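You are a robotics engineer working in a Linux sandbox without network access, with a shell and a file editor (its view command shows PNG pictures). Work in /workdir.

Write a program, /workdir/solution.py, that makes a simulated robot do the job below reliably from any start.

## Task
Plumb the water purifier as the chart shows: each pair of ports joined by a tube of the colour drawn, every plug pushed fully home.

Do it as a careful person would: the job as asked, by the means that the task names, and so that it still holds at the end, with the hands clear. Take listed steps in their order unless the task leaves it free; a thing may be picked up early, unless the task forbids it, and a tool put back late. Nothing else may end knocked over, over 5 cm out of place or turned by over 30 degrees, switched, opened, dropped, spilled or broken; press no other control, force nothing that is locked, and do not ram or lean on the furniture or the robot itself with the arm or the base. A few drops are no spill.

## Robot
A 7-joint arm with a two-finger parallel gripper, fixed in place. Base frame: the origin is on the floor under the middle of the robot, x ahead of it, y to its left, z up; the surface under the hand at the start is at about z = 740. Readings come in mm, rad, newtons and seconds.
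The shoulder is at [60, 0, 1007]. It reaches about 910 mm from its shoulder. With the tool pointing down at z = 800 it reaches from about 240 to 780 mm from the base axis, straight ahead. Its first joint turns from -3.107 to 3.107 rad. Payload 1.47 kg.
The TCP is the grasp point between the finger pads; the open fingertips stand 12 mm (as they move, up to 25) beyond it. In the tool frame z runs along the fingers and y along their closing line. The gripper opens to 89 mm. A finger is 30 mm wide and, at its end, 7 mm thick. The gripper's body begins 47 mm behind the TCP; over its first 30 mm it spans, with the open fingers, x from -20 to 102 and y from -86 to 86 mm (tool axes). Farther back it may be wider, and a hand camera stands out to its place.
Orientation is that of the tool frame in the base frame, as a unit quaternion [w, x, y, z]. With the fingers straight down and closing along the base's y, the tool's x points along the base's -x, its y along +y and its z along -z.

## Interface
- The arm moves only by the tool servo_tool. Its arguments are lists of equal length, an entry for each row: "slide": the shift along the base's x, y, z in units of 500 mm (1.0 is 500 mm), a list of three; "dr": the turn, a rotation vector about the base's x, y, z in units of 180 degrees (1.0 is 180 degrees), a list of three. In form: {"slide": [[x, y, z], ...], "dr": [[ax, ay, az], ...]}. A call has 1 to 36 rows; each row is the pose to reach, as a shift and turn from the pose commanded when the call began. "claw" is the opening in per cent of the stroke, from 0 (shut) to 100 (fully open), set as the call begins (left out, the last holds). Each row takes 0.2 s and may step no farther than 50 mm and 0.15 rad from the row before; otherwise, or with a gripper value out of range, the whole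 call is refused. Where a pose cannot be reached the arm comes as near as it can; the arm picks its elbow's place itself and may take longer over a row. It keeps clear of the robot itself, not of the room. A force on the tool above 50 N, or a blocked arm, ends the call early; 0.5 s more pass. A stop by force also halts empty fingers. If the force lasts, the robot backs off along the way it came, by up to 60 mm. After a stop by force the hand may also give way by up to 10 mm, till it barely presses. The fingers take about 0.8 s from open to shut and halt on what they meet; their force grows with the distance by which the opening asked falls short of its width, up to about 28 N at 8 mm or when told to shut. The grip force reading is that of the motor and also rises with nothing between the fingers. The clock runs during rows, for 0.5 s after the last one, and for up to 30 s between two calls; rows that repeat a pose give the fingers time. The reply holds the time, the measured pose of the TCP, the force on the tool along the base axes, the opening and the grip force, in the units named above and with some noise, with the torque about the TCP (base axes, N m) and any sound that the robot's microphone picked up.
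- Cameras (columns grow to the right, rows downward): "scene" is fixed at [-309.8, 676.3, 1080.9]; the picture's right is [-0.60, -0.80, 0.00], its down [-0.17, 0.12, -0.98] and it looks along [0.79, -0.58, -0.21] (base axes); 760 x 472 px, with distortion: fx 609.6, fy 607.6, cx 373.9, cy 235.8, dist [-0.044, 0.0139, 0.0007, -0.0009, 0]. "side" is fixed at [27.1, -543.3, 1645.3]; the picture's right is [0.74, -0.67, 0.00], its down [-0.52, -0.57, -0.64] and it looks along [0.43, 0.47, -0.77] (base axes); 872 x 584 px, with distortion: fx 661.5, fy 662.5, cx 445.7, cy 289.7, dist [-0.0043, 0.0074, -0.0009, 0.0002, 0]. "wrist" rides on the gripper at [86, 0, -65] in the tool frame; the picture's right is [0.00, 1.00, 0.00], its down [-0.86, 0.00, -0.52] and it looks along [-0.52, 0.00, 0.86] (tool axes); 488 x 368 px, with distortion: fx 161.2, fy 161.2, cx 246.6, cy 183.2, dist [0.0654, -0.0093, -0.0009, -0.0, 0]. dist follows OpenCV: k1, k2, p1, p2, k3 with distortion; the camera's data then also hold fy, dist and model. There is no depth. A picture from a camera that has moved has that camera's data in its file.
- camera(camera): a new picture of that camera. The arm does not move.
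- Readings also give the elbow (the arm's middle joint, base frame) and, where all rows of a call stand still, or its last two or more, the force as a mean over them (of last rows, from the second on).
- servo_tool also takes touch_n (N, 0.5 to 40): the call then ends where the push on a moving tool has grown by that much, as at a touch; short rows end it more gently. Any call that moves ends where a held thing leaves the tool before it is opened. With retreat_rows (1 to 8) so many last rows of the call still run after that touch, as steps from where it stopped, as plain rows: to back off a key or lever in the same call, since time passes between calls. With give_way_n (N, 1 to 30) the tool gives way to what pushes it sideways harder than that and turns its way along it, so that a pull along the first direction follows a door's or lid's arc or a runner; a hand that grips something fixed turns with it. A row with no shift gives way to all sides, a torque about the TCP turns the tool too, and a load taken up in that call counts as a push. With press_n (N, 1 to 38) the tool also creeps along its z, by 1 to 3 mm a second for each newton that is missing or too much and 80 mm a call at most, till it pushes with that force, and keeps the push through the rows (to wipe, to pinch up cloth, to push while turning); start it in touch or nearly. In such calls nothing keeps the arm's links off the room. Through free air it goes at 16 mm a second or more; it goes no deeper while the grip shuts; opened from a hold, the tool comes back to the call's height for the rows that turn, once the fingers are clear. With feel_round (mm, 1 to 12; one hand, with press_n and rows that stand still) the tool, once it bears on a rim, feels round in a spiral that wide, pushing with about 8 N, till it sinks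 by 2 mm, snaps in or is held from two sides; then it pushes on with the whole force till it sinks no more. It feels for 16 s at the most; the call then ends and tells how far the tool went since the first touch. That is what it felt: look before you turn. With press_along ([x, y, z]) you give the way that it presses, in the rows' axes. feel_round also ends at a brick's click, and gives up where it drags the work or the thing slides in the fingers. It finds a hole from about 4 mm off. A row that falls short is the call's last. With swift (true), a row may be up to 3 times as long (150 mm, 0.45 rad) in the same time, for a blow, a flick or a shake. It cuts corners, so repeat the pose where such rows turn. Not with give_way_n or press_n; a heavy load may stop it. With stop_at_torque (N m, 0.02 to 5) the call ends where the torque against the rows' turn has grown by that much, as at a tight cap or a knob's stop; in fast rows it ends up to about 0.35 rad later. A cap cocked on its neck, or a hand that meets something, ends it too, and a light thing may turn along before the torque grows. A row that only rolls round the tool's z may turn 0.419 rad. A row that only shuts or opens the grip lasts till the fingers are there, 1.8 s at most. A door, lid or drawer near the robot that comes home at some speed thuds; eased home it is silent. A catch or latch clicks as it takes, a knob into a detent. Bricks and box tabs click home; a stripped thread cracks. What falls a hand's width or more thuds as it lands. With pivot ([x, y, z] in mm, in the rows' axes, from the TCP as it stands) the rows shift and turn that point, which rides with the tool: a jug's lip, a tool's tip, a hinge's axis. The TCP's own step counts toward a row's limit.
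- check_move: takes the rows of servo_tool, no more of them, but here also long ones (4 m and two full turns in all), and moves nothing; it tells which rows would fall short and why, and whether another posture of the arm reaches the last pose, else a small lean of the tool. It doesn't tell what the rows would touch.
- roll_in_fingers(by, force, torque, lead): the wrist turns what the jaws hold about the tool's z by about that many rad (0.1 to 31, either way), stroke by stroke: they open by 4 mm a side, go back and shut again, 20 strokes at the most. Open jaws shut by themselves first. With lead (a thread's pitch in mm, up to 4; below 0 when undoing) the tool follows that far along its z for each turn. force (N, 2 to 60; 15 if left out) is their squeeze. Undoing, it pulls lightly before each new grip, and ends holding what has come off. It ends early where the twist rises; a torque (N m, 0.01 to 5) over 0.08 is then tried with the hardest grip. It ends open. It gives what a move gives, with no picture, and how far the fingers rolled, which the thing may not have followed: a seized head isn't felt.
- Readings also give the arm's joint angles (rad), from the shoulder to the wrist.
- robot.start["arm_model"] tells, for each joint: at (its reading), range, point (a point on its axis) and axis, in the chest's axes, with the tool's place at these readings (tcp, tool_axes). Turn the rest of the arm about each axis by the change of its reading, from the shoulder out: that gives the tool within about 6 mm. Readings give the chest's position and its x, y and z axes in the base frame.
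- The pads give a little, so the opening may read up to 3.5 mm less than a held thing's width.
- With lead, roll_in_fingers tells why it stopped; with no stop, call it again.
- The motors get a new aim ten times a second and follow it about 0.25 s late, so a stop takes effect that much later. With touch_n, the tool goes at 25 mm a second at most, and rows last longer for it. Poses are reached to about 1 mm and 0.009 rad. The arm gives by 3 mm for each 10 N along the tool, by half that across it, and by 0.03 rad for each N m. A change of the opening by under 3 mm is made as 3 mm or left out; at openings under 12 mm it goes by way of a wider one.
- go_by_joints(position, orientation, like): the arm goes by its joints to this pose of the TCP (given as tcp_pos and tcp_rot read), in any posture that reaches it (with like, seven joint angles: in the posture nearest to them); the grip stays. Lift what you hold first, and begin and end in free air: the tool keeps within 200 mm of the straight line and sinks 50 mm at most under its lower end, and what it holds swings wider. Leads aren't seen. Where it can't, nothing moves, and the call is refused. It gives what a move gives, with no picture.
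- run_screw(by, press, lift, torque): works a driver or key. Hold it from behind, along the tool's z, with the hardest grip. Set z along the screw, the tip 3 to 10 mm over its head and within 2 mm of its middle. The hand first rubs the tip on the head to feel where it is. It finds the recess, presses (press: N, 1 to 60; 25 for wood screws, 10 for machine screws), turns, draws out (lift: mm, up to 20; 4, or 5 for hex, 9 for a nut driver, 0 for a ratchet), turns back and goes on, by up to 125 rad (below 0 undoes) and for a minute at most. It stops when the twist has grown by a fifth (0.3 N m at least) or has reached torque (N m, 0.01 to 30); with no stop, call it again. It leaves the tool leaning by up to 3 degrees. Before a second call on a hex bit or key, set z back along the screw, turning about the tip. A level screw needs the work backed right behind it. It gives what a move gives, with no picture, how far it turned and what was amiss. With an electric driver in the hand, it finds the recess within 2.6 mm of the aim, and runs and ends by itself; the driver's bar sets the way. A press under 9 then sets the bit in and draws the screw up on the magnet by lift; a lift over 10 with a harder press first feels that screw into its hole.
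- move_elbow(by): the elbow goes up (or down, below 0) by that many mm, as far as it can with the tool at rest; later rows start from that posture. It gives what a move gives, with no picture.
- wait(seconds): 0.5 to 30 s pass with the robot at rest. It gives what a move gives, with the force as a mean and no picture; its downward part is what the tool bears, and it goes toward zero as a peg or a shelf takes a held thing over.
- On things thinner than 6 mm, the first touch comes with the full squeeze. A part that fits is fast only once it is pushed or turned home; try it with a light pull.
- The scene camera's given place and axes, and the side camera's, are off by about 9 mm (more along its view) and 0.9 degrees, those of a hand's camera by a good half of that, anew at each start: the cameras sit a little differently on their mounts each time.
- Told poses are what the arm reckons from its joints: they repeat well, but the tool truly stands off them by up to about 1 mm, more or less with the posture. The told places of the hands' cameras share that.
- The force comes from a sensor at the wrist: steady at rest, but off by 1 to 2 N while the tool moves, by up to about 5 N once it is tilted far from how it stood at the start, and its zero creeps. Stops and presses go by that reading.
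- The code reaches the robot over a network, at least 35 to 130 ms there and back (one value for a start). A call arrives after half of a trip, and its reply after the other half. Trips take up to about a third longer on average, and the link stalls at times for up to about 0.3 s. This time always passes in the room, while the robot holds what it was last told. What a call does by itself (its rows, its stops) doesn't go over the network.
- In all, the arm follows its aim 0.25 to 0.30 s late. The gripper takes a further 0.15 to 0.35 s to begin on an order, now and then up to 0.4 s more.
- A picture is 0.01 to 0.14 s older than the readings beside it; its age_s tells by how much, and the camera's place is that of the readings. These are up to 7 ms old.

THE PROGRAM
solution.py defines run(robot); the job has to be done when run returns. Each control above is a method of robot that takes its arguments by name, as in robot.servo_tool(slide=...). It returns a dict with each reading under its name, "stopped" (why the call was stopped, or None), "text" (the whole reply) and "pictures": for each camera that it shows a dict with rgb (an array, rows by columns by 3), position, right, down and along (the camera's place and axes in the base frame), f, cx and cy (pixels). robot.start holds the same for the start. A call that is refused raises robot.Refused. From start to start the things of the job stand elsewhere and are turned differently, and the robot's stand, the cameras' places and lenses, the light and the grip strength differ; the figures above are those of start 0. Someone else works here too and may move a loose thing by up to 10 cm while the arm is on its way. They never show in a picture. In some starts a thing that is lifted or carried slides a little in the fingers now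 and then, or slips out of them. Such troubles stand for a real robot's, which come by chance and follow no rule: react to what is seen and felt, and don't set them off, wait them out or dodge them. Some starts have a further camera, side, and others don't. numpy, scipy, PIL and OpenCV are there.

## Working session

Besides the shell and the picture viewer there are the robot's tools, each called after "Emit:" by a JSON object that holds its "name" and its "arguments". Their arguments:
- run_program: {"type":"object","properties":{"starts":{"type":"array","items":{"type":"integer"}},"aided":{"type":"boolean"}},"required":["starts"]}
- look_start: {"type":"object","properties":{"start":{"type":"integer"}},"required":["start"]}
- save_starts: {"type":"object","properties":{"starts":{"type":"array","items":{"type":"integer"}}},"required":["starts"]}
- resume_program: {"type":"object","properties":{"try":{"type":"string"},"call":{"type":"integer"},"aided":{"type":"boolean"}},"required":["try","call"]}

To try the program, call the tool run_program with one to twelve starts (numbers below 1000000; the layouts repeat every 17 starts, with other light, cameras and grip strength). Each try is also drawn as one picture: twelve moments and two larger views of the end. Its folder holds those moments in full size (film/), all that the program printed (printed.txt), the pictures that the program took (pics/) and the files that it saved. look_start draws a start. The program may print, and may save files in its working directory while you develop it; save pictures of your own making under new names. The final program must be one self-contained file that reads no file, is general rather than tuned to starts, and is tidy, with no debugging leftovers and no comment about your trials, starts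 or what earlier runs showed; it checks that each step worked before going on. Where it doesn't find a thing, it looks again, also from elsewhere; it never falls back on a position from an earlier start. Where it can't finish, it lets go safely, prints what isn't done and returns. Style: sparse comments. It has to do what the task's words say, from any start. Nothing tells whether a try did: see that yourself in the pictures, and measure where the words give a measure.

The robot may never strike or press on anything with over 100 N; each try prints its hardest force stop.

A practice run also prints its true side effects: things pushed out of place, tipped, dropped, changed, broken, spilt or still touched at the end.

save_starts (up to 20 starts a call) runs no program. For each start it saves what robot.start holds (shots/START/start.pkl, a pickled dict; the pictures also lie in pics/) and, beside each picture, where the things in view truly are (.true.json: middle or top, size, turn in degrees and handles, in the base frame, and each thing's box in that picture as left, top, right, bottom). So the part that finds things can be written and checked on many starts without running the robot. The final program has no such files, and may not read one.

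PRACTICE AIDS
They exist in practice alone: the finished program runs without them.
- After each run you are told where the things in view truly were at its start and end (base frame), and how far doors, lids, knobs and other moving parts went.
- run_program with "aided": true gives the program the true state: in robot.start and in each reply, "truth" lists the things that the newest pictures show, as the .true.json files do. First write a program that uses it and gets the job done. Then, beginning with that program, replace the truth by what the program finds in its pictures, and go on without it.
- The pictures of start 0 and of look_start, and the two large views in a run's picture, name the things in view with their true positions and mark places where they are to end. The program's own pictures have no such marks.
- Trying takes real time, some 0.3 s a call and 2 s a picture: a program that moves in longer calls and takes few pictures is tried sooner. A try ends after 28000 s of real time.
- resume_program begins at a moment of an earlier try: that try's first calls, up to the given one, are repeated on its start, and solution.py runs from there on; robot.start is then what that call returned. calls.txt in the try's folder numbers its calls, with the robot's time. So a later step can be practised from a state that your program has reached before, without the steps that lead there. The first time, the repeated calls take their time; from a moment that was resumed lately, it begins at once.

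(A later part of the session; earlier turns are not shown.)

```bash
cd /workdir && cat src/c_tubes.py src/d_room.py
```

```text
COLOURS = ("red", "white", "blue", "black")
STEM, SLEEVE, TUBE = 15.0, 26.0, 208.0
SLEEVE_RADIUS, TUBE_RADIUS = 7.0, 3.2


class Palette:
    """Tells the tubes' colours from the table's, whatever the exposure and the light."""

    def __init__(self, views, ports):
        places = np.array(list(ports.values()))
        rings = (places[:, None] + 7.2 * level(np.arange(12) * 30 * DEG)).reshape(-1, 3)
        around = Grid(places.mean(0) - UP * POST_HEIGHT, 110, 360, 10).points
        around = around[np.abs(around[..., 1] - places[:, 1].mean()) > 250]
        whites, tables = [], []
        for view in views:
            ring, table = (view.sample(view.rgb, p)[view.sample(view.clear, p) > 0.9] for p in (rings, around))
            if len(ring) > 40 and len(table) > 100:
                white = np.median(ring, 0)
                whites.append(white / white[1])
                tables.append(np.median(table, 0) / white)
        self.white, self.table = np.median(whites, 0), np.median(tables, 0)

    def maps(self, view, blur):
        """How much each pixel is like each tube colour, a plug's grey stem and the bare table."""
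        def bareness(rgb):
            tint = np.log((rgb + 0.02) / (self.table + 0.02))
            return ramp(np.hypot(tint[..., 0] - tint[..., 1], tint[..., 2] - tint[..., 1]), 0.17, 0.07)

        rgb = cv2.GaussianBlur(view.rgb, (0, 0), 0.5) / (200 * self.white).astype(np.float32)
        bare = (bareness(rgb) > 0.3) & (view.clear > 0)
        if bare.sum() > 2000:
            rgb = rgb * (self.table / np.median(rgb[bare], 0))
        table = bareness(rgb) * view.clear
        light = rgb[..., 1] / self.table[1]
        weight = table * np.minimum(light, 1) ** 4
        light = (cv2.blur(weight * light, (27, 27)) + 0.01) / (cv2.blur(weight, (27, 27)) + 0.01)
        r, g, b = np.moveaxis(rgb / light[..., None], -1, 0)
        red_of_table, _, blue_of_table = self.table / self.table[1]
        red = ramp((r - red_of_table * g) / (r + 0.1), 0.1, 0.5)
        blue = ramp((b - r) / (b + 0.1), 0.06, 0.5)
        grey = ramp((b + 0.01) / (g + 0.01), blue_of_table + 0.06, 0.97) * ramp(red + blue, 0.5, 0.1)
        white = grey * ramp(g, 0.4, 0.75)
        black = ramp(np.maximum(r, b), 0.68, 0.36) * (0.7 + 0.3 * grey) * ramp(red + blue, 0.8, 0.3)
        stem = grey * ramp(g, 0.25, 0.42)
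        return [cv2.GaussianBlur((m * view.clear).astype(np.float32), (0, 0), blur)
                for m in (red, white, blue, black, stem, table)]


STEM_MAP, TABLE_MAP = 4, 5
# Stations along a plug, from the sleeve's middle toward the tip: place, offset, map, weight.
PLUG_PATTERN = np.array(
    [(u, v, 0, 1 / 25) for u in (-11, -6, 0, 6, 11) for v in (-5.5, -3, 0, 3, 5.5)]
    + [(u, v, 0, -0.5 / 10) for u in (-10, -5, 0, 5, 10) for v in (-9.5, 9.5)]
    + [(u, v, 0, -0.5 / 12) for u in (-19, -15.5, 15.5) for v in (-6.5, 6.5)] * 2
    + [(u, v, 0, 0.25 / 6) for u in (-17, -23, -29) for v in (-1.2, 1.2)]
    + [(u, v, 0, -0.25 / 6) for u in (-24, -29, -34) for v in (-6.5, 6.5)]
    + [(u, v, 1, 0.35 / 8) for u in (16, 19, 22, 25.5) for v in (-1.5, 1.5)]
    + [(u, v, 1, -0.2 / 6) for u in (18, 22, 26) for v in (-6, 6)]
    + [(u, v, 1, -0.15 / 4) for u in (31, 35) for v in (-1.5, 1.5)])


def across(view, points, tangents):
    return unit(np.cross(tangents, points - view.place) + 1e-9)


def plug_match(view, colour, centres, stems):
    """How well plugs with these sleeve middles and stem directions match the view; 1.6 at best."""
    u, v, kind, weight = PLUG_PATTERN.T
    slant = np.abs((unit(centres - view.place) * stems).sum(-1, keepdims=True))
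    rim = np.interp(u, (-13, 13, 28), (-1, 1, 0.45)) * np.sqrt(np.maximum(SLEEVE_RADIUS ** 2 - v * v, 0))
    along = u + rim * np.minimum(slant / np.sqrt(1.001 - slant ** 2), 1.5)
    points = (centres[..., None, :] + along[..., None] * stems[..., None, :]
              + v[:, None] * across(view, centres, stems)[..., None, :])
    values = view.sample(np.dstack([view.maps[colour], view.maps[STEM_MAP]]), points)
    return np.where(kind > 0, values[..., 1], values[..., 0]) @ weight


def tube_match(view, colour, points):
    """How much of a ridge of the colour the view shows at each point of these curves."""
    side = across(view, points, np.gradient(points, axis=-2))
    left, middle, right = (view.sample(view.maps[colour], points + v * side) for v in (-7, 0, 7))
    return middle - 0.3 * (left + right) - 0.4 * np.minimum(left, right)


def best_of(score, guess, spread, rounds=7, count=160):
    """Cross-entropy search: narrows a cloud of guesses onto the best score."""
    random = np.random.default_rng(0)
    best, cloud = np.array(guess, float), guess + spread * random.normal(size=(count, len(guess)))
    for _ in range(rounds):
        cloud[0] = best
        values = score(cloud)
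        elite = cloud[np.argsort(-values)[:count // 8]]
        best, top = elite[0], values.max()
        mix = random.normal(size=(count, len(elite))) / np.sqrt(len(elite))
        cloud = (best + elite.mean(0)) / 2 + 1.15 * mix @ (elite - elite.mean(0))
        cloud += 0.02 * spread * random.normal(size=cloud.shape)
    return best, top


def plug_candidates(view, grid, colour, least=0.6):
    """Places and headings at which a plug may lie on the grid's level."""
    maps = view.sample(np.dstack([view.maps[colour], view.maps[STEM_MAP]]), grid.points)
    reach = int(40 / grid.pitch) + 1
    u, v, kind, weight = PLUG_PATTERN.T
    cells = np.argwhere(cv2.blur(maps[..., 0], (5, 5)) > 0.4)
    padded = np.pad(maps, ((reach, reach), (reach, reach), (0, 0)))
    score, heading = np.zeros(grid.shape), np.zeros(grid.shape)
    for angle in np.arange(36) * 10 * DEG:
        steps = (u[:, None] * level(angle) + v[:, None] * level(angle + np.pi / 2)) / grid.pitch
        i, j = (np.rint(steps[:, k]).astype(int) + cells[:, k:k + 1] + reach for k in (0, 1))
        value = padded[i, j, kind.astype(int)] @ weight
        better = value > score[tuple(cells.T)]
        score[tuple(cells[better].T)], heading[tuple(cells[better].T)] = value[better], angle
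    peaks = np.argwhere((score == ndimage.maximum_filter(score, 7)) & (score > least))
    peaks = peaks[np.argsort(-score[tuple(peaks.T)])[:10]]
    return [(grid.at(cell), heading[tuple(cell)]) for cell in peaks]


def bent(centre, headings, pitches):
    """Tubes that leave a plug at `centre`; the angles give the way of each of 21 pieces and the far plug."""
    ways = level(headings) * np.cos(pitches)[..., None] + UP * np.sin(pitches)[..., None]
    lengths = np.r_[SLEEVE / 2, np.full(20, TUBE / 20), SLEEVE / 2]
    points = centre[..., None, :] + np.cumsum(ways * lengths[:, None], -2)
    return points[..., :-1, :], points[..., -1, :], ways


def bends(knots):
    """Spreads angles given at evenly spaced knots over the pieces of a tube."""
    at = np.r_[0, (np.arange(20) + 0.5) / 20, 1] * (knots.shape[-1] - 1)
    return knots @ np.maximum(0, 1 - np.abs(at - np.arange(knots.shape[-1])[:, None]))


class Tube:
    def __init__(self, colour, curve, plugs, stems, clarity, score):
        self.colour, self.curve, self.plugs, self.stems = colour, curve, plugs, stems
        self.clarity, self.score = clarity, score
        self.covered = self.covering = 0.0
        knots = np.vstack([plugs[0] + 28 * stems[0], curve, plugs[1] + 28 * stems[1]])
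        length = np.r_[0, np.cumsum(span(np.diff(knots, axis=0)))]
        self.line = np.stack([np.interp(np.linspace(0, length[-1], 146), length, k) for k in knots.T], -1)


def trace(view, colour, centre, heading):
    """Follows a lying tube from a plug to its other end."""
    def shape(x):
        headings = bends(heading + np.pi + np.cumsum(x[:, 2:], 1))
        near = centre + np.c_[x[:, :2], np.zeros(len(x))]
        curve, far, ways = bent(near, headings, 0 * headings)
        return curve - 2 * UP, np.stack([near, far], 1), np.stack([-ways[:, 0], ways[:, -1]], 1)

    def score(x):
        curve, plugs, stems = shape(x)
        stiffness = 0.05 * (np.diff(x[:, 3:]) ** 2).sum(1) + 0.03 * (x[:, 3:] ** 2).sum(1)
        return 2 * tube_match(view, colour, curve).mean(1) + plug_match(view, colour, plugs, stems).sum(1) / 2 - stiffness

    x, value = best_of(score, np.zeros(7), np.array([1, 1, 0.12, 0.2, 0.2, 0.2, 0.2]), rounds=9, count=320)
    curve, plugs, stems = (part[0] for part in shape(x[None]))
    return Tube(colour, curve, plugs, stems, plug_match(view, colour, plugs, stems), value)


def lying_tubes(view, grid, colours, whole=True):
    """The tubes that lie on the table, whole or with one end, the clearest first."""
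    found = [trace(view, colour, *place) for colour in colours for place in plug_candidates(view, grid, colour)]
    tubes = []
    for tube in sorted(found, key=lambda t: -t.score):
        own = view.sample(view.clear, tube.curve) > 0.9
        for other in tubes:
            own &= span(tube.curve[:, None] - other.line[None]).min(1) > 6
        shown = view.sample(view.clear, tube.plugs + 10 * tube.stems) > 0.9
        if not whole:
            own[8:], shown[1] = False, False
        side = across(view, tube.curve, np.gradient(tube.curve, axis=0))
        on_table = np.max([view.sample(view.maps[TABLE_MAP], tube.curve + v * side) for v in (-14, 14)], 0)
        shares_plug = any(span(tube.plugs[:, None] - other.plugs[None]).min() < 9 for other in tubes)
        if (own.sum() >= 7 + whole and not shares_plug and shown.any() and tube.clarity[shown].min() > 0.45
                and tube.clarity.max() > 0.8 and on_table[own].mean() > 0.5
                and np.percentile(tube_match(view, tube.colour, tube.curve)[own], 25) > 0.2):
            tubes.append(tube)
    for tube, other in itertools.permutations(tubes, 2):
        apart = span(tube.line[:, None] - other.line[None]).min(1)
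        if apart.min() < 3:
            mine, theirs = (view.sample(view.maps[t.colour], tube.line[apart < 3]).mean() for t in (tube, other))
            below = 0.4 if tube.colour == other.colour else float(theirs + 0.15 * (tube.colour != 3) > mine)
            tube.covered += below
            other.covering += below
    return tubes


def lying_plug(view, colour, centre, stem):
    """Refines a lying plug's place from close by."""
    def shape(x):
        return centre + np.c_[x[:, :2], np.zeros(len(x))], level(bearing(stem) + x[:, 2])

    def score(x):
        centres, stems = shape(x)
        return plug_match(view, colour, centres, stems) - 0.001 * (x[:, :2] ** 2).sum(1) - x[:, 2] ** 2

    x, clarity = best_of(score, np.zeros(3), np.array([3, 3, 0.1]))
    return *(part[0] for part in shape(x[None])), clarity


def held_plug(view, centre, stem):
    """Where the sleeve's middle shows between the fingers; both arguments and the result are in the tool's frame."""
    def tones(along, beside):
        points = centre + along[..., None] * stem + beside[..., None] * np.array([0, 1, 0])
        return np.log(view.sample(view.rgb, view.tcp + (points + 5 * np.cross([0, 1, 0], stem)) @ view.tool.T) + 12)

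    middles, (along, beside) = np.arange(-3, 3.1, 0.2), np.mgrid[-10:12:2.0, 1:18:0.5]
    middle = min(middles, key=lambda y: np.abs(tones(along, y + beside) - tones(along, y - beside)).mean())
    along, shifts = np.arange(-36, 36.1, 0.5), np.arange(-18, 18.1, 0.5)
    slopes = ndimage.gaussian_filter1d(tones(along, middle + np.array([[-5.3], [-4.5], [4.5], [5.3]])), 1.2, 1, order=1)
    edges = np.interp(shifts + np.arange(-13, 14)[:, None], along, np.linalg.norm(slopes, axis=-1).mean(0))
    score = np.sqrt(edges[0] * edges[-1]) + 0.3 * (edges[0] + edges[-1]) - edges[3:-3].mean(0) - 1e-4 * shifts ** 2
    return centre + shifts[np.argmax(score)] * stem + [0, middle, 0]


def swung(points, about, angles):
    """Turns each row of points about the upright through `about`."""
    shape = (-1,) + (1,) * (points.ndim - 2)
    turn = np.exp(1j * angles).reshape(shape) * ((points - about)[..., 0] + 1j * (points - about)[..., 1])
    return np.stack([about[0] + turn.real, about[1] + turn.imag, points[..., 2]], -1)


def standing_tube(views, colour, port, misses=()):
    """The free plug of a tube that rises from a port; it droops, or curls if it has been bent, to any side."""
    droop = 90 * DEG - 110 * DEG * (1 - np.linspace(1, 0, 6) ** 1.8)
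    curl = 90 * DEG - 175 * DEG * (1 - np.linspace(1, 0, 6) ** 1.2) - droop

    def shape(x):
        headings = x[:, :1] + bends(np.c_[np.zeros(len(x)), x[:, 2:4]])
        pitches = bends(droop + x[:, 1:2] * curl) + bends(np.c_[np.zeros(len(x)), x[:, 4:]])
        curve, far, ways = bent(np.tile(port + UP * SLEEVE / 2, (len(x), 1)), headings, pitches)
        return curve, far, ways[:, -1]

    def score(x):
        curve, far, stem = shape(x)
        prior = (x[:, 2:] ** 2) @ [0.5, 0.3, 1, 1, 0.5] + (x[:, 6] - x[:, 5]) ** 2
        prior += 0.2 * np.abs(x[:, 1]) + 3 * (x[:, 1] - np.clip(x[:, 1], 0, 1.1)) ** 2
        prior += sum(0.4 * (np.linalg.norm(far - miss, axis=1) < 30) for miss in misses)
        return np.mean([2 * tube_match(view, colour, curve[:, 3:]).mean(1) + plug_match(view, colour, far, stem)
                        for view in views], 0) - prior

    sides, curls = np.arange(0, 360, 1.5) * DEG, np.arange(-0.15, 1.3, 0.15)
    scan = np.array([score(np.c_[sides, np.tile([c, 0, 0, 0, 0, 0], (len(sides), 1))]) for c in curls])
    peaks = np.argwhere(scan == ndimage.maximum_filter(scan, (5, 15), mode=("nearest", "wrap")))
    spread = np.array([0.08, 0.1, 0.15, 0.25, 0.1, 0.1, 0.12])
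    x, value = max((best_of(score, np.r_[sides[j], curls[i], np.zeros(5)], spread, rounds=10, count=320)
                    for i, j in peaks[np.argsort(-scan[tuple(peaks.T)])[:5]]), key=lambda fit: fit[1])
    curve, far, stem = (part[0] for part in shape(x[None]))
    return far, stem, value


def hanging_plug(views, colour, port, centre, stem):
    """Triangulates a free plug, which may swing round the port between views; gives it as last seen."""
    side = unit(np.cross(stem, centre - port + 60 * UP))
    frame = np.array([stem, side, np.cross(stem, side)])

    def shape(x):
        return centre + x[:, :3] @ frame, unit(stem + x[:, 3:5] @ frame[1:])

    def score(x):
        centres, stems = shape(x)
        total = -(x[:, :5] ** 2) @ [1e-4, 2e-5, 1e-4, 0.5, 1]
        for k, view in enumerate(views):
            drift = x[:, 5 + k] if k < len(views) - 1 else np.zeros(len(x))
            at, way = swung(centres, port, drift), swung(stems, np.zeros(3), drift)
            neck = at[:, None] - np.arange(20, 50, 7)[:, None] * way[:, None]
            total += plug_match(view, colour, at, way) + 0.4 * tube_match(view, colour, neck).mean(1) - 2 * drift ** 2
        return total / len(views)

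    spread = np.r_[7, 9, 7, 0.08, 0.08, np.full(len(views) - 1, 0.04)]
    x, _ = best_of(score, 0 * spread, spread, rounds=8, count=600)
    x, clarity = best_of(score, x, spread / 4, rounds=8, count=300)
    return *(part[0] for part in shape(x[None])), clarity


def hand_points(opening):
    """Points all over the hand and the wrist, in the tool's frame."""
    def fill(*ranges):
        return list(itertools.product(*(np.linspace(*r) for r in ranges)))

    w, back = opening / 2, 13 * (opening / 89) ** 2
    half = (fill((-15, 15, 6), (w, w + 7, 3), (12 - back, 25 - back, 3))
            + fill((-15, 15, 3), (w, w + 14, 2), (-23 - back, 10 - back, 4))
            + [(x, w + 20 + 28 * u, -25 - 20 * u) for x in (-10, 10) for u in np.linspace(0, 1, 5)])
    body = (fill((-20, 32, 4), (-53, 53, 7), (-47, -70, 2)) + fill((-60, 34, 5), (-45, 45, 5), (-85, -157, 4))
            + [(x, y, z) for y in (-15, 15) for x, z in ((98, -71), (110, -92), (89, -104), (77, -85), (55, -95))]
            + [(50 * np.cos(a), 50 * np.sin(a), z) for a in np.arange(10) * 36 * DEG for z in (-185, -220, -255, -290)])
    return np.vstack([half, np.array(half) * [1, -1, 1], body])


class Room:
    """What stands on the table, as upright prisms: the distance to each one's outline, and its top."""

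    def __init__(self, ports):
        self.ports = ports
        places = np.array(list(ports.values()))
        self.centre = places.mean(0)
        self.table = self.centre[2] - POST_HEIGHT
        self.grid = Grid(np.r_[550, self.centre[1], self.table], 450, 800, 2.0)
        self.bare = np.zeros(self.grid.shape, bool)
        ahead = unit(ports["TASTE OUT"] + ports["TASTE IN"] - ports["SEDIMENT IN"] - ports["SEDIMENT OUT"])
        self.ahead, self.left = ahead, np.cross(UP, ahead)
        x, y = (self.grid.points - self.centre) @ ahead, (self.grid.points - self.centre) @ self.left
        at = dict(zip(ports, (places - self.centre) @ np.array([ahead, self.left]).T))

        def around(names, near, far, wide):
            (x0, y0), (x1, y1) = np.min([at[n] for n in names], 0), np.max([at[n] for n in names], 0)
            return (x > x0 - near) & (x < x1 + far) & (y > y0 - wide) & (y < y1 + wide)

        self.plate = around(ports, 34, 30, 31)
        parts = around(PORT_ROWS[1] + PORT_ROWS[2], 28, 32, 0) | around(("PUMP IN", "PUMP OUT"), -12, -12, 25)
        parts |= around(("RESTRICTOR OUT", "RESTRICTOR IN"), 0, 0, 10)
        for name in ports:
            parts |= around([name], 25, -8, 17) | (span(self.grid.points - ports[name]) < 11)
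        self.board = [self.prism(self.plate, 9), self.prism(parts, POST_HEIGHT - 1)]
        self.cartridges = np.array([ports[name] + beside * ahead - UP * down for name in PORT_ROWS[1] + PORT_ROWS[2]
                                    for beside in (-30, 30) for down in (0, 50)])
        self.behind = x > max(p[0] for p in at.values()) + 45
        self.chart, self.arches, self.margin = [], [], None

    def prism(self, outline, height):
        distance = cv2.distanceTransform((~outline).astype(np.uint8), cv2.DIST_L2, 5)
        return distance * self.grid.pitch, self.table + height

    def strokes(self, lines, radius):
        image = np.zeros(self.grid.shape, np.uint8)
        cells = [np.rint((line[:, :2] - self.grid.origin) / self.grid.pitch)[:, ::-1].astype(np.int32) for line in lines]
        distance, _ = self.prism(cv2.polylines(image, cells, False, 1) > 0, 0)
        return np.maximum(distance - radius, 0)

    def take_in(self, view):
        """Notes the bare table in a view. What hides the table behind the purifier is the leaning chart."""
        self.bare |= view.sample(view.maps[TABLE_MAP], self.grid.points) > 0.5
        disc = cv2.getStructuringElement(cv2.MORPH_ELLIPSE, (25, 25))
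        table = cv2.morphologyEx(cv2.medianBlur(self.bare.astype(np.uint8), 5), cv2.MORPH_CLOSE, disc) > 0
        self.margin, _ = self.prism(~table | self.plate, 0)
        chart = self.behind & ~table
        depth = ndimage.maximum_filter1d(np.cumsum(chart, 0) * self.grid.pitch, 41, axis=1)
        self.chart = [self.prism(chart & (depth > 0.6 * (top - 55)), top) for top in (50, 100, 155, 210, 265)]

    def set_arches(self, links):
        lines = [np.array([self.ports[name] for name in link[1:]]) for link in links]
        self.arches = [(self.strokes(lines, 8), self.centre[2] + 108)] if lines else []

    def clutter(self, tubes):
        if not tubes:
            return []
        sleeves = [np.array([p - 6 * s, p + 6 * s]) for tube in tubes for p, s in zip(tube.plugs, tube.stems)]
        return [(self.strokes([tube.line for tube in tubes], TUBE_RADIUS), self.table + 10),
                (self.strokes(sleeves, SLEEVE_RADIUS), self.table + 15)]

    def cells(self, points):
        cells = np.rint((points[..., :2] - self.grid.origin) / self.grid.pitch).astype(int)
        return tuple(np.moveaxis(np.clip(cells, 0, np.array(self.grid.shape) - 1), -1, 0))

    def gap_of(self, points, prisms):
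        cells, z = self.cells(points), points[..., 2]
        return min((np.hypot(distance[cells], np.maximum(z - top, 0)).min() for distance, top in prisms), default=999.0)

    def gap(self, poses, hand, prisms=None):
        """The least distance between the hand at these poses and the prisms; by default the fixed things."""
        points = np.array([point_of(pose, hand) for pose in poses])
        return self.gap_of(points, self.board + self.chart if prisms is None else prisms)


class Posture:
    """Foresees the joints: along a path the servo takes the least joint motion."""

    def __init__(self, start):
        model, chest = start["arm_model"], np.array(start["chest axes"], float)
        self.zero, self.limits = np.array(model["at"]), np.array(model["range"])
        self.points = np.array(model["point"]) @ chest + start["chest position"]
        self.axes = unit(np.array(model["axis"]) @ chest)
        self.tcp = np.array(model["tcp"]) @ chest + start["chest position"]
        self.tool = (np.array(model["tool_axes"]) @ chest).T
        self.skews = np.cross(np.eye(3), self.axes[:, None])
        wrist = (self.points[5] - self.tcp) @ self.tool
        self.shoulder, self.wrist_offset, self.hand_length = self.points[1], span(wrist), -wrist[2]

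    def stretch(self, pose):
        """From the shoulder to the wrist's centre, which lies a little beside the tool's axis."""
        z = axes_of(*pose[3:])[:, 2]
        arm = pose[:3] - self.hand_length * z - self.shoulder
        return arm - self.wrist_offset * unit(arm - (arm @ z) * z + 1e-6)

    def tucked(self, pose, limit=612):
        """The pose, drawn in toward the shoulder as far as the arm's reach asks."""
        arm = self.stretch(pose)
        excess = max(0, span(arm) - np.sqrt(max(limit ** 2 - arm[2] ** 2, 0)))
        return shifted(pose, -excess * level(bearing(arm)))

    def through(self, corners, **spacing):
        """A path from the first corner (left out) through the others, bowed inward where it is too far."""
        path = []
        for a, b in zip(corners, corners[1:]):
            if np.abs(a - b).max() > 1e-6:
                limit = max(612, np.linalg.norm(self.stretch(a)), np.linalg.norm(self.stretch(b)))
                knots = [a] + [self.tucked(pose, limit) for pose in between(a, b, **spacing)]
                path += sum((between(p, q, **spacing) for p, q in zip(knots, knots[1:])), [])
        return path

    def chain(self, joints):
        angles = (joints - self.zero)[:, None, None]
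        turns = np.eye(3) + np.sin(angles) * self.skews + (1 - np.cos(angles)) * self.skews @ self.skews
        R, t, points, axes = np.eye(3), np.zeros(3), np.empty((7, 3)), np.empty((7, 3))
        for i in range(7):
            points[i], axes[i] = R @ self.points[i] + t, R @ self.axes[i]
            R = R @ turns[i]
            t = points[i] - R @ self.points[i]
        return R @ self.tcp + t, R @ self.tool, points, axes

    def solve(self, joints, pose, rounds, upright=False):
        wanted = axes_of(*pose[3:])
        for _ in range(rounds):
            tcp, R, points, axes = self.chain(joints)
            E = wanted @ R.T
            error = np.r_[(pose[:3] - tcp) / 300, (E[2, 1] - E[1, 2]) / 2, (E[0, 2] - E[2, 0]) / 2, (E[1, 0] - E[0, 1]) / 2]
            if np.linalg.norm(error) < 0.002:
                break
            J = np.vstack([np.cross(axes, tcp - points).T / 300, axes.T])
            J[:, 2] *= not upright
            step = J.T @ np.linalg.solve(J @ J.T + 1e-4 * np.eye(6), error)
            joints = joints + step * min(1, 0.5 / (np.abs(step).max() + 1e-9))
        return joints, np.linalg.norm(error), points

    def upright(self, pose):
        """The joints for a pose with the elbow on top, or None."""
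        guess = np.array([bearing(pose), 0, 0, 1.9, 0, 1.2, bearing(pose) - pose[3]])
        joints, error, _ = self.solve(guess, pose, 14, upright=True)
        return joints if error < 0.003 and self.slack(joints) > 0 else None

    def ease(self, pose):
        joints = self.upright(pose)
        return -1.0 if joints is None else self.slack(joints)

    def slack(self, joints, points=None):
        points = self.chain(joints)[2] if points is None else points
        reach = np.linalg.norm(points[5] - points[1])
        return min(np.min(joints - self.limits[:, 0]) - 0.08, np.min(self.limits[:, 1] - joints) - 0.08,
                   (638 - reach) / 100)

    def along(self, joints, poses, room):
        """The least room that the joints have along a path; below 0 it cannot be followed."""
        least = 1.0
        for pose in poses:
            before = joints
            joints, error, points = self.solve(joints, pose, 8)
            forearm = points[5] + np.linspace(0, 1, 4)[:, None] * (points[3] - points[5])
            least = min(least, self.slack(joints, points), 1 - np.abs(joints - before).max(), 1 - error / 0.01,
                        (room.gap_of(forearm, room.board + room.chart) - 65) / 30, (forearm[:, 2].min() - room.table - 70) / 30)
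            if least < 0:
                break
        return least
```

```bash
cd /workdir && sed -n 1,330p src/e_job.py
```

```text
# The chart: colour, the port that takes the first plug, the port that takes the second.
LINKS = (("black", "DRAIN", "RESTRICTOR OUT"), ("black", "WASTE", "RESTRICTOR IN"),
         ("white", "SEDIMENT OUT", "CARBON IN"), ("blue", "MEMBRANE OUT", "TASTE IN"),
         ("red", "SEDIMENT IN", "SUPPLY"), ("white", "CARBON OUT", "PUMP IN"),
         ("white", "MEMBRANE IN", "PUMP OUT"), ("blue", "TASTE OUT", "FAUCET"))
# The first port of each pair is hard to reach once the tube from the second stands.
BETTER_AFTER = {"SEDIMENT OUT": "DRAIN", "MEMBRANE OUT": "WASTE"}

# A plug is held by the fingers' corner, slanting across them, so that it can be both
# lifted off the table and pushed straight down.
SLANT = 50 * DEG
UPRIGHT = SLANT - 90 * DEG
HELD_STEM = np.array([np.cos(SLANT), 0, np.sin(SLANT)])
HELD_DEPTH = np.array([np.sin(SLANT), 0, -np.cos(SLANT)])
CORNER, FINGERTIP = np.array([-15.0, 0, 25]), np.array([0.0, 0, 25])
TABLE_GRIP = CORNER + 3 * HELD_STEM + 6 * HELD_DEPTH
AIR_GRIP = CORNER + 2 * HELD_STEM + 9 * HELD_DEPTH
TO_TIP = SLEEVE / 2 + STEM
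CARRY_TILT = -20 * DEG
# The point of the fingers that bears on a plug's shoulder, and their tilt: flat, or with an edge.
PUSHES = (((-3, 0, 25), -20 * DEG), ((13.5, 0, 25), -30 * DEG))
DOWN = [0, 0, -1]

Fetch = collections.namedtuple("Fetch", "cost link heading centre stem grip opening")


def claw_for(opening):
    return float(min(100, opening / 0.888))


def pushing_pose(port, heading, attempt=0):
    point, tilt = PUSHES[attempt % 2]
    return pose_with(point, port + (SLEEVE + 9 + 1.5 * attempt) * UP, heading, tilt, heading)


class Job:
    def __init__(self, robot):
        self.robot, self.arm, self.posture = robot, Arm(robot), Posture(robot.start)
        self.ports, views = find_ports(self.arm)
        self.room, self.palette = Room(self.ports), Palette(views, self.ports)
        for view in views:
            view.maps = self.palette.maps(view, 0.3)
            self.room.take_in(view)
        self.height = self.room.centre[2] + 165
        self.todo, self.begun = list(LINKS), []
        self.plugged, self.home = {}, set()
        self.misses, self.bad_headings, self.tries = [], [], collections.Counter()

    # Moving about

    def look(self, blur=0.3):
        view = self.arm.look()
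        view.maps = self.palette.maps(view, blur)
        return view

    def joints(self):
        return np.array(self.arm.reply["joint angles"], float)

    def slack(self, poses):
        return self.posture.along(self.joints(), poses, self.room)

    def in_reach(self, poses):
        stride = -(-len(poses) // 36)
        return "would fall short" not in self.robot.check_move(**self.arm.rows(poses[::-stride][::-1])[1])["text"]

    def go(self, poses, **options):
        stopped = self.arm.follow(poses, **options)
        if stopped or np.linalg.norm(self.arm.tcp - poses[-1][:3]) > 6:
            raise Setback(f"a move ended early: {stopped}")

    def ways_to(self, start, goal, **spacing):
        """Paths that pass over everything on the table, the shortest first."""
        hand = hand_points(89)
        for height, pulled_in in itertools.product((self.height, self.height + 70), (0, 1)):
            corners = [self.posture.tucked(np.r_[pose[:2], max(pose[2], height), pose[3:]]) for pose in (start, goal)]
            if pulled_in:
                middle = (corners[0] + corners[1]) / 2
                corners.insert(1, np.r_[middle[:2] * 480 / span(middle), middle[2:4], 0])
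            aloft = self.posture.through(corners, **spacing)
            if self.room.gap(corners[:1] + aloft, hand, self.room.chart) > 5:
                yield ([start] + self.posture.through([start, corners[0]], **spacing) + aloft
                       + self.posture.through([corners[-1], goal], **spacing))

    def travel(self, goal, **options):
        for attempt in range(3):
            if attempt:
                self.rise(inward=attempt > 1)
                self.straighten(always=True)
            for way in self.ways_to(self.arm.pose, goal, step=70, turn=0.22):
                if self.slack(way) > 0:
                    return self.go(way[1:] + way[-1:], swift=True, **options)
        raise Setback("no way to a pose")

    def rise(self, inward=False):
        pose, side = self.arm.pose, bearing(self.arm.pose)
        corners = [pose, self.posture.tucked(np.r_[pose[:2], max(pose[2], self.height), pose[3:]])]
        if inward:
            corners.append(np.r_[450 * level(side) + (self.height + 30) * UP, np.clip(pose[3], side - 2.5, side + 2.5), 0])
        self.arm.follow(self.posture.through(corners))

    def straighten(self, always=False):
        """Brings the elbow back on top, since it wanders as the hand turns."""
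        joints = self.posture.upright(self.arm.pose)
        if joints is not None and np.abs(joints - self.joints()).max() > (0.1 if always else 0.55):
            self.arm.repose(joints)

    def side_of(self, point):
        return np.sign((point - self.room.centre) @ self.room.left)

    def inward(self, point):
        return bearing(self.room.left * -self.side_of(point))

    # Choosing a tube

    def side_view(self, side, attempt):
        ahead, out, above = ((20, 345, 255), (20, 440, 255), (-50, 290, 255), (120, 330, 275))[attempt % 4]
        spot = self.room.centre + ahead * self.room.ahead + side * out * self.room.left
        for nearer in (0, 50, 100, 150):
            pose = pose_with(CAMERA, spot - nearer * level(bearing(spot)) + UP * above,
                             bearing(self.room.left * side), 14 * DEG)
            if self.posture.ease(pose) > 0.4:
                break
        return spot, pose

    def view_side(self, side, attempt):
        spot, pose = self.side_view(side, attempt)
        self.travel(pose, claw=100)
        self.straighten()
        view = self.look()
        self.room.take_in(view)
        colours = {COLOURS.index(link[0]) for link in self.todo}
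        grid = Grid(np.r_[spot[:2], self.room.table + 7], 330, 260, 1.5)
        return lying_tubes(view, grid, colours) or (lying_tubes(view, grid, colours, whole=False) if attempt else [])

    def grips(self, centre, stem, clutter):
        """Ways to take a lying plug for plugging in, as (cost, pose, opening), the best first."""
        options = []
        for askew, opening in ((0, 30), (0, 21), (10, 27), (-10, 27), (20, 31), (-20, 31)):
            pose = pose_with(TABLE_GRIP, centre, bearing(stem) + askew * DEG, SLANT)
            fixed = self.room.gap([pose, self.hover(pose)], hand_points(opening))
            loose = min(self.room.gap([pose], hand_points(w), clutter) for w in (14, opening))
            if fixed > 4 and loose > 0.5:
                cost = 0.4 * abs(askew) + (opening < 25) + max(0, 12 - fixed) + 3 * max(0, 4 - loose)
                cost += 0.5 * max(0, 10 - self.room.gap([pose], hand_points(opening), self.room.arches))
                options.append((cost, pose, opening))
        return sorted(options, key=lambda option: option[0])

    def hover(self, pose):
        return self.posture.tucked(shifted(pose, 50 * UP - 55 * np.sin(pose[4]) * level(pose[3])), 625)

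    def crowding(self, port, heading, grip):
        """What it costs to work at a port with this heading, for the finished tubes in the way and for failures."""
        poses = [pose_with(grip, port + UP * 17, heading, UPRIGHT), pushing_pose(port - UP * 7, heading)]
        if self.room.gap(poses, hand_points(25), self.room.chart) < 10:
            return 1000
        hand = hand_points(20)
        gaps = [self.room.gap(poses, hand[k::8], self.room.arches) for k in range(8)]
        failures = sum(span(port - at) < 1 and abs(wrap(heading - bad)) < 20 * DEG for at, bad in self.bad_headings)
        return np.mean([3 * max(0, 12 - gap) for gap in gaps]) + 12 * failures

    def ways_in(self, link):
        """The best (cost, link, heading) for a first plug. The tube then droops away from the hand."""
        options, turns = [], (0, 15, -15, 30, -30, 45, -45) + (180,) * (link[0] in ("red", "blue"))
        for swapped, turn in itertools.product((0, 1), turns):
            order = (link[0], link[1 + swapped], link[2 - swapped])
            port = self.ports[order[1]]
            heading = self.inward(port) + turn * DEG
            options.append((self.crowding(port, heading, TABLE_GRIP) + 0.35 * abs(turn) + 12 * swapped, order, heading))
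        ways = []
        for cost, order, heading in sorted(options):
            if len(ways) > 1 and cost > sorted(ways)[1][0]:
                break
            port = self.ports[order[1]]
            ease = self.posture.ease(pose_with(TABLE_GRIP, port + TO_TIP * UP, heading, UPRIGHT))
            cost += 40 * max(0, 0.2 - ease) + self.second_cost(order, port - 181 * level(heading) + 71 * UP,
                                                              unit(-level(heading) - 0.37 * UP))
            if ease > 0 and cost < 500:
                ways.append((cost, order, heading))
        return sorted(ways)[:2]

    def carry_path(self, grip, port, heading):
        """From a lying plug to above its port. The stem keeps a lean while it turns, so that the tube trails."""
        beside = self.room.centre + self.side_of(grip[:3]) * 290 * self.room.left - 30 * self.room.ahead
        lifted = self.posture.tucked(shifted(grip, 55 * UP + 10 * level(grip[3])), 625)
        near = pose_with(TABLE_GRIP, port + (TO_TIP + 14) * UP, heading, UPRIGHT)
        half_way = grip[3] + np.clip(near[3] - grip[3], -70 * DEG, 70 * DEG)
        aloft = [pose_with(TABLE_GRIP, np.r_[place[:2], self.height + 10], turn, CARRY_TILT, turn)
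                 for place, turn in (((beside + grip[:3]) / 2, half_way), (port, near[3]))] + [shifted(near, 90 * UP)]
        corners = [grip, lifted] + [self.posture.tucked(pose) for pose in aloft] + [near]
        return [self.posture.through(pair) for pair in zip(corners, corners[1:])]

    def plan_fetch(self, tube, ways_in, clutter):
        options = []
        for centre, stem, clarity in zip(tube.plugs, tube.stems, tube.clarity):
            doubt = 25 * sum(span(centre - miss) < 12 for miss in self.misses) + 20 * max(0, 1 - clarity)
            for (cost, pose, opening), (extra, link, heading) in itertools.product(self.grips(centre, stem, clutter), ways_in):
                turn = abs(pose_with(TABLE_GRIP, self.ports[link[1]], heading, UPRIGHT)[3] - pose[3])
                cost += doubt + extra - ways_in[0][0] + 12 * max(0, turn - 2.5)
                if clarity > 0.6 and cost < 60:
                    options.append(Fetch(cost, link, heading, centre, stem, pose, opening))
        plans = []
        for plan in sorted(options, key=lambda option: option.cost):
            if plans and plan.cost > min(other.cost for other in plans):
                break
            legs = self.carry_path(plan.grip, self.ports[plan.link[1]], plan.heading)
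            if self.room.gap(sum(legs[:3], []), hand_points(14)) < 4:
                continue
            for way in self.ways_to(self.arm.pose, self.hover(plan.grip), step=70, turn=0.22):
                slack = self.slack(way + between(way[-1], plan.grip) + sum(legs, []))
                if slack > 0:
                    plans.append(plan._replace(cost=plan.cost + 40 * max(0, 0.25 - slack)))
                    break
        return min(plans, key=lambda plan: plan.cost, default=None)

    def choose(self, tubes):
        """The tube to take next and the plan for it; no plan if it has to be laid elsewhere first."""
        choices, ways = [], {}
        for tube, link in itertools.product(tubes, self.todo):
            if link[0] == COLOURS[tube.colour]:
                cost = 2 * self.todo.index(link) + 100 * tube.covered + 30 * (tube.clarity.min() < 0.45)
                cost += 90 * (self.side_of(self.ports[link[1]]) != self.side_of(tube.plugs.mean(0)))
                early = any(BETTER_AFTER.get(link[1]) in other for other in self.todo)
                missed = sum(span(tube.line - miss).min() < 12 for miss in self.misses)
                choices.append((cost + 70 * early + 25 * self.tries[link], tube, link))
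                choices.append((cost + (45 if early and tube.covering else 65 + 70 * early) + 25 * missed, tube, None))
        best = (np.inf, None, None)
        for cost, tube, link in sorted(choices, key=lambda choice: choice[0]):
            if cost < best[0] and not link:
                best = (cost, tube, None)
            elif cost < best[0]:
                ways[link] = ways.get(link) or self.ways_in(link)
                plan = self.plan_fetch(tube, ways[link], self.room.clutter([t for t in tubes if t is not tube]))
                if plan and cost + plan.cost < best[0]:
                    best = (cost + plan.cost, tube, plan)
        return best[1:]

    # Taking a lying tube

    def close_on(self, pose, opening, least, most, above=22):
        self.go(self.arm.route(shifted(pose, above * UP)), claw=claw_for(opening))
        if self.arm.follow(self.arm.route(pose, step=6), touch_n=5) and self.arm.tcp[2] > pose[2] + 2.5:
            raise Setback("the fingers met something on the way down")
        self.arm.rest(1, claw=0)
        if not least < self.arm.width < most:
            raise Setback(f"the fingers closed to {self.arm.width:.0f} mm")

    def find_again(self, colour, centre, stem):
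        found, way, clarity = lying_plug(self.look(0.9), colour, centre, stem)
        if clarity < 0.55 or span(found - centre) > 7:
            raise Setback("the plug is no longer where it lay")
        return found, way

    def lay_out(self, tube, others):
        """Moves a tube with upright fingers to where one of its plugs can be taken."""
        clutter = self.room.clutter(others)
        holds = []
        for end, back, opening in itertools.product((0, 1), (15, 60, 80, 110, 145), (30, 22)):
            line = tube.line[::-1] if end else tube.line
            k = round(back / 2)
            spot, way = np.r_[line[k, :2], self.room.table + 1.2], unit(line[k - 4] - line[k + 4])
            for flip in (0, np.pi):
                pose = pose_with(FINGERTIP, spot, bearing(way) + flip, 0)
                fixed = self.room.gap([pose], hand_points(opening))
                loose = min(self.room.gap([pose], hand_points(w), clutter) for w in (6, 14, opening))
                if fixed > 3 and loose > 0.5 and self.posture.ease(pose) > 0:
                    cost = 0.1 * back + max(0, 12 - fixed) + 3 * max(0, 4 - loose) + (opening < 25)
                    cost += 25 * sum(span(spot - miss) < 12 for miss in self.misses) + 10 * (tube.clarity[end] < 0.6)
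                    holds.append((cost, pose, opening, way, back, end))
        for _, pose, opening, way, back, end in sorted(holds, key=lambda hold: hold[0])[:12]:
            path = self.plan_lay_down(pose, way, back, clutter)
            if path:
                break
        else:
            self.misses.append(tube.plugs[0])
            raise Setback("a tube cannot be reached")
        self.misses.append(pose[:3])
        self.travel(self.hover(pose), claw=claw_for(opening + 20))
        view = self.look(0.9)
        side = np.cross(UP, way)
        stretch = point_of(pose, FINGERTIP) + UP * 4 + np.arange(-20, 21, 5)[:, None] * way
        shifts = np.arange(-6, 6.1, 0.5)
        match = tube_match(view, tube.colour, stretch + shifts[:, None, None] * side).mean(1)
        if match.max() < 0.2:
            raise Setback("the tube is no longer where it lay")
        self.close_on(shifted(pose, side * shifts[np.argmax(match - 0.005 * shifts ** 2)]), opening, 3, 17)
        self.go(path)
        self.arm.rest(1, claw=claw_for(30))
        self.rise()

    def plan_lay_down(self, hold, way, back, clutter):
        """A path that takes a tube, held `back` from its tip, to a free place that suits the arm."""
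        room = self.room
        spots = room.grid.points[::20, ::20][room.margin[::20, ::20] > 45] + 7 * UP
        spots = spots[(span(spots - hold[:3]) < 380) & (span(spots) > 330)]
        turns = np.arange(-180, 180, 20) * DEG
        stems = level(bearing(way) + turns)
        lines = spots[:, None, None] - np.arange(-28, 265, 15)[:, None] * stems[None, :, None]
        margin = room.margin[room.cells(lines)]
        apart = clutter[0][0][room.cells(lines)] if clutter else np.full(margin.shape, 99.0)
        cost = (0.04 * span(spots - hold[:3])[:, None] + 6 * np.abs(turns) + 0.05 * np.abs(span(spots) - 520)[:, None]
                + 0.2 * np.maximum(0, 90 - margin[..., :12].min(-1)) + 25 * (apart.min(-1) < 10))
        inward = -self.side_of(hold[:3]) * np.pi / 2
        cost += 12 * np.maximum(0, np.abs(wrap(bearing(stems) - bearing(hold)) + bearing(hold) - inward) - 2.2)
        cost[(margin.min(-1) < 30) | (apart[..., :5].min(-1) < 35) | (span(lines).min(-1) < 280)] = np.inf
        for i, j in np.array(np.unravel_index(np.argsort(cost, axis=None), cost.shape)).T[:250]:
            if cost[i, j] == np.inf:
                break
            grips = self.grips(spots[i], stems[j], clutter)
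            if not grips or grips[0][0] > 1 or self.posture.ease(grips[0][1]) < 0.35:
                continue
            down = pose_with(FINGERTIP, spots[i] - (back - 15) * stems[j] - 5 * UP, 0, 0)
            down[3] = hold[3] + turns[j]
            lift, slide = (175, 60) if back < 100 else (110, 0)
            corners = [hold, shifted(hold, 40 * UP), shifted(hold, lift * UP),
                       shifted(down, lift * UP - slide * stems[j]), shifted(down, 25 * UP), down]
            path = sum((between(a, b, step=30) for a, b in zip(corners, corners[1:])), [])
            if abs(down[3] - bearing(down)) > 165 * DEG or room.gap(path, hand_points(22)) < 3:
                continue
            for approach in self.ways_to(self.arm.pose, hold, step=70, turn=0.22):
                if self.slack(approach + path) > 0:
                    return path
        return None

    # Plugging in

    def sight(self, port, grip):
        """The held plug's tip in the tool's frame and the port's hole, as one picture shows them."""
        if not 11 < self.arm.width < 16.5:
            raise Setback("the plug left the fingers")
        view = self.arm.look()
```

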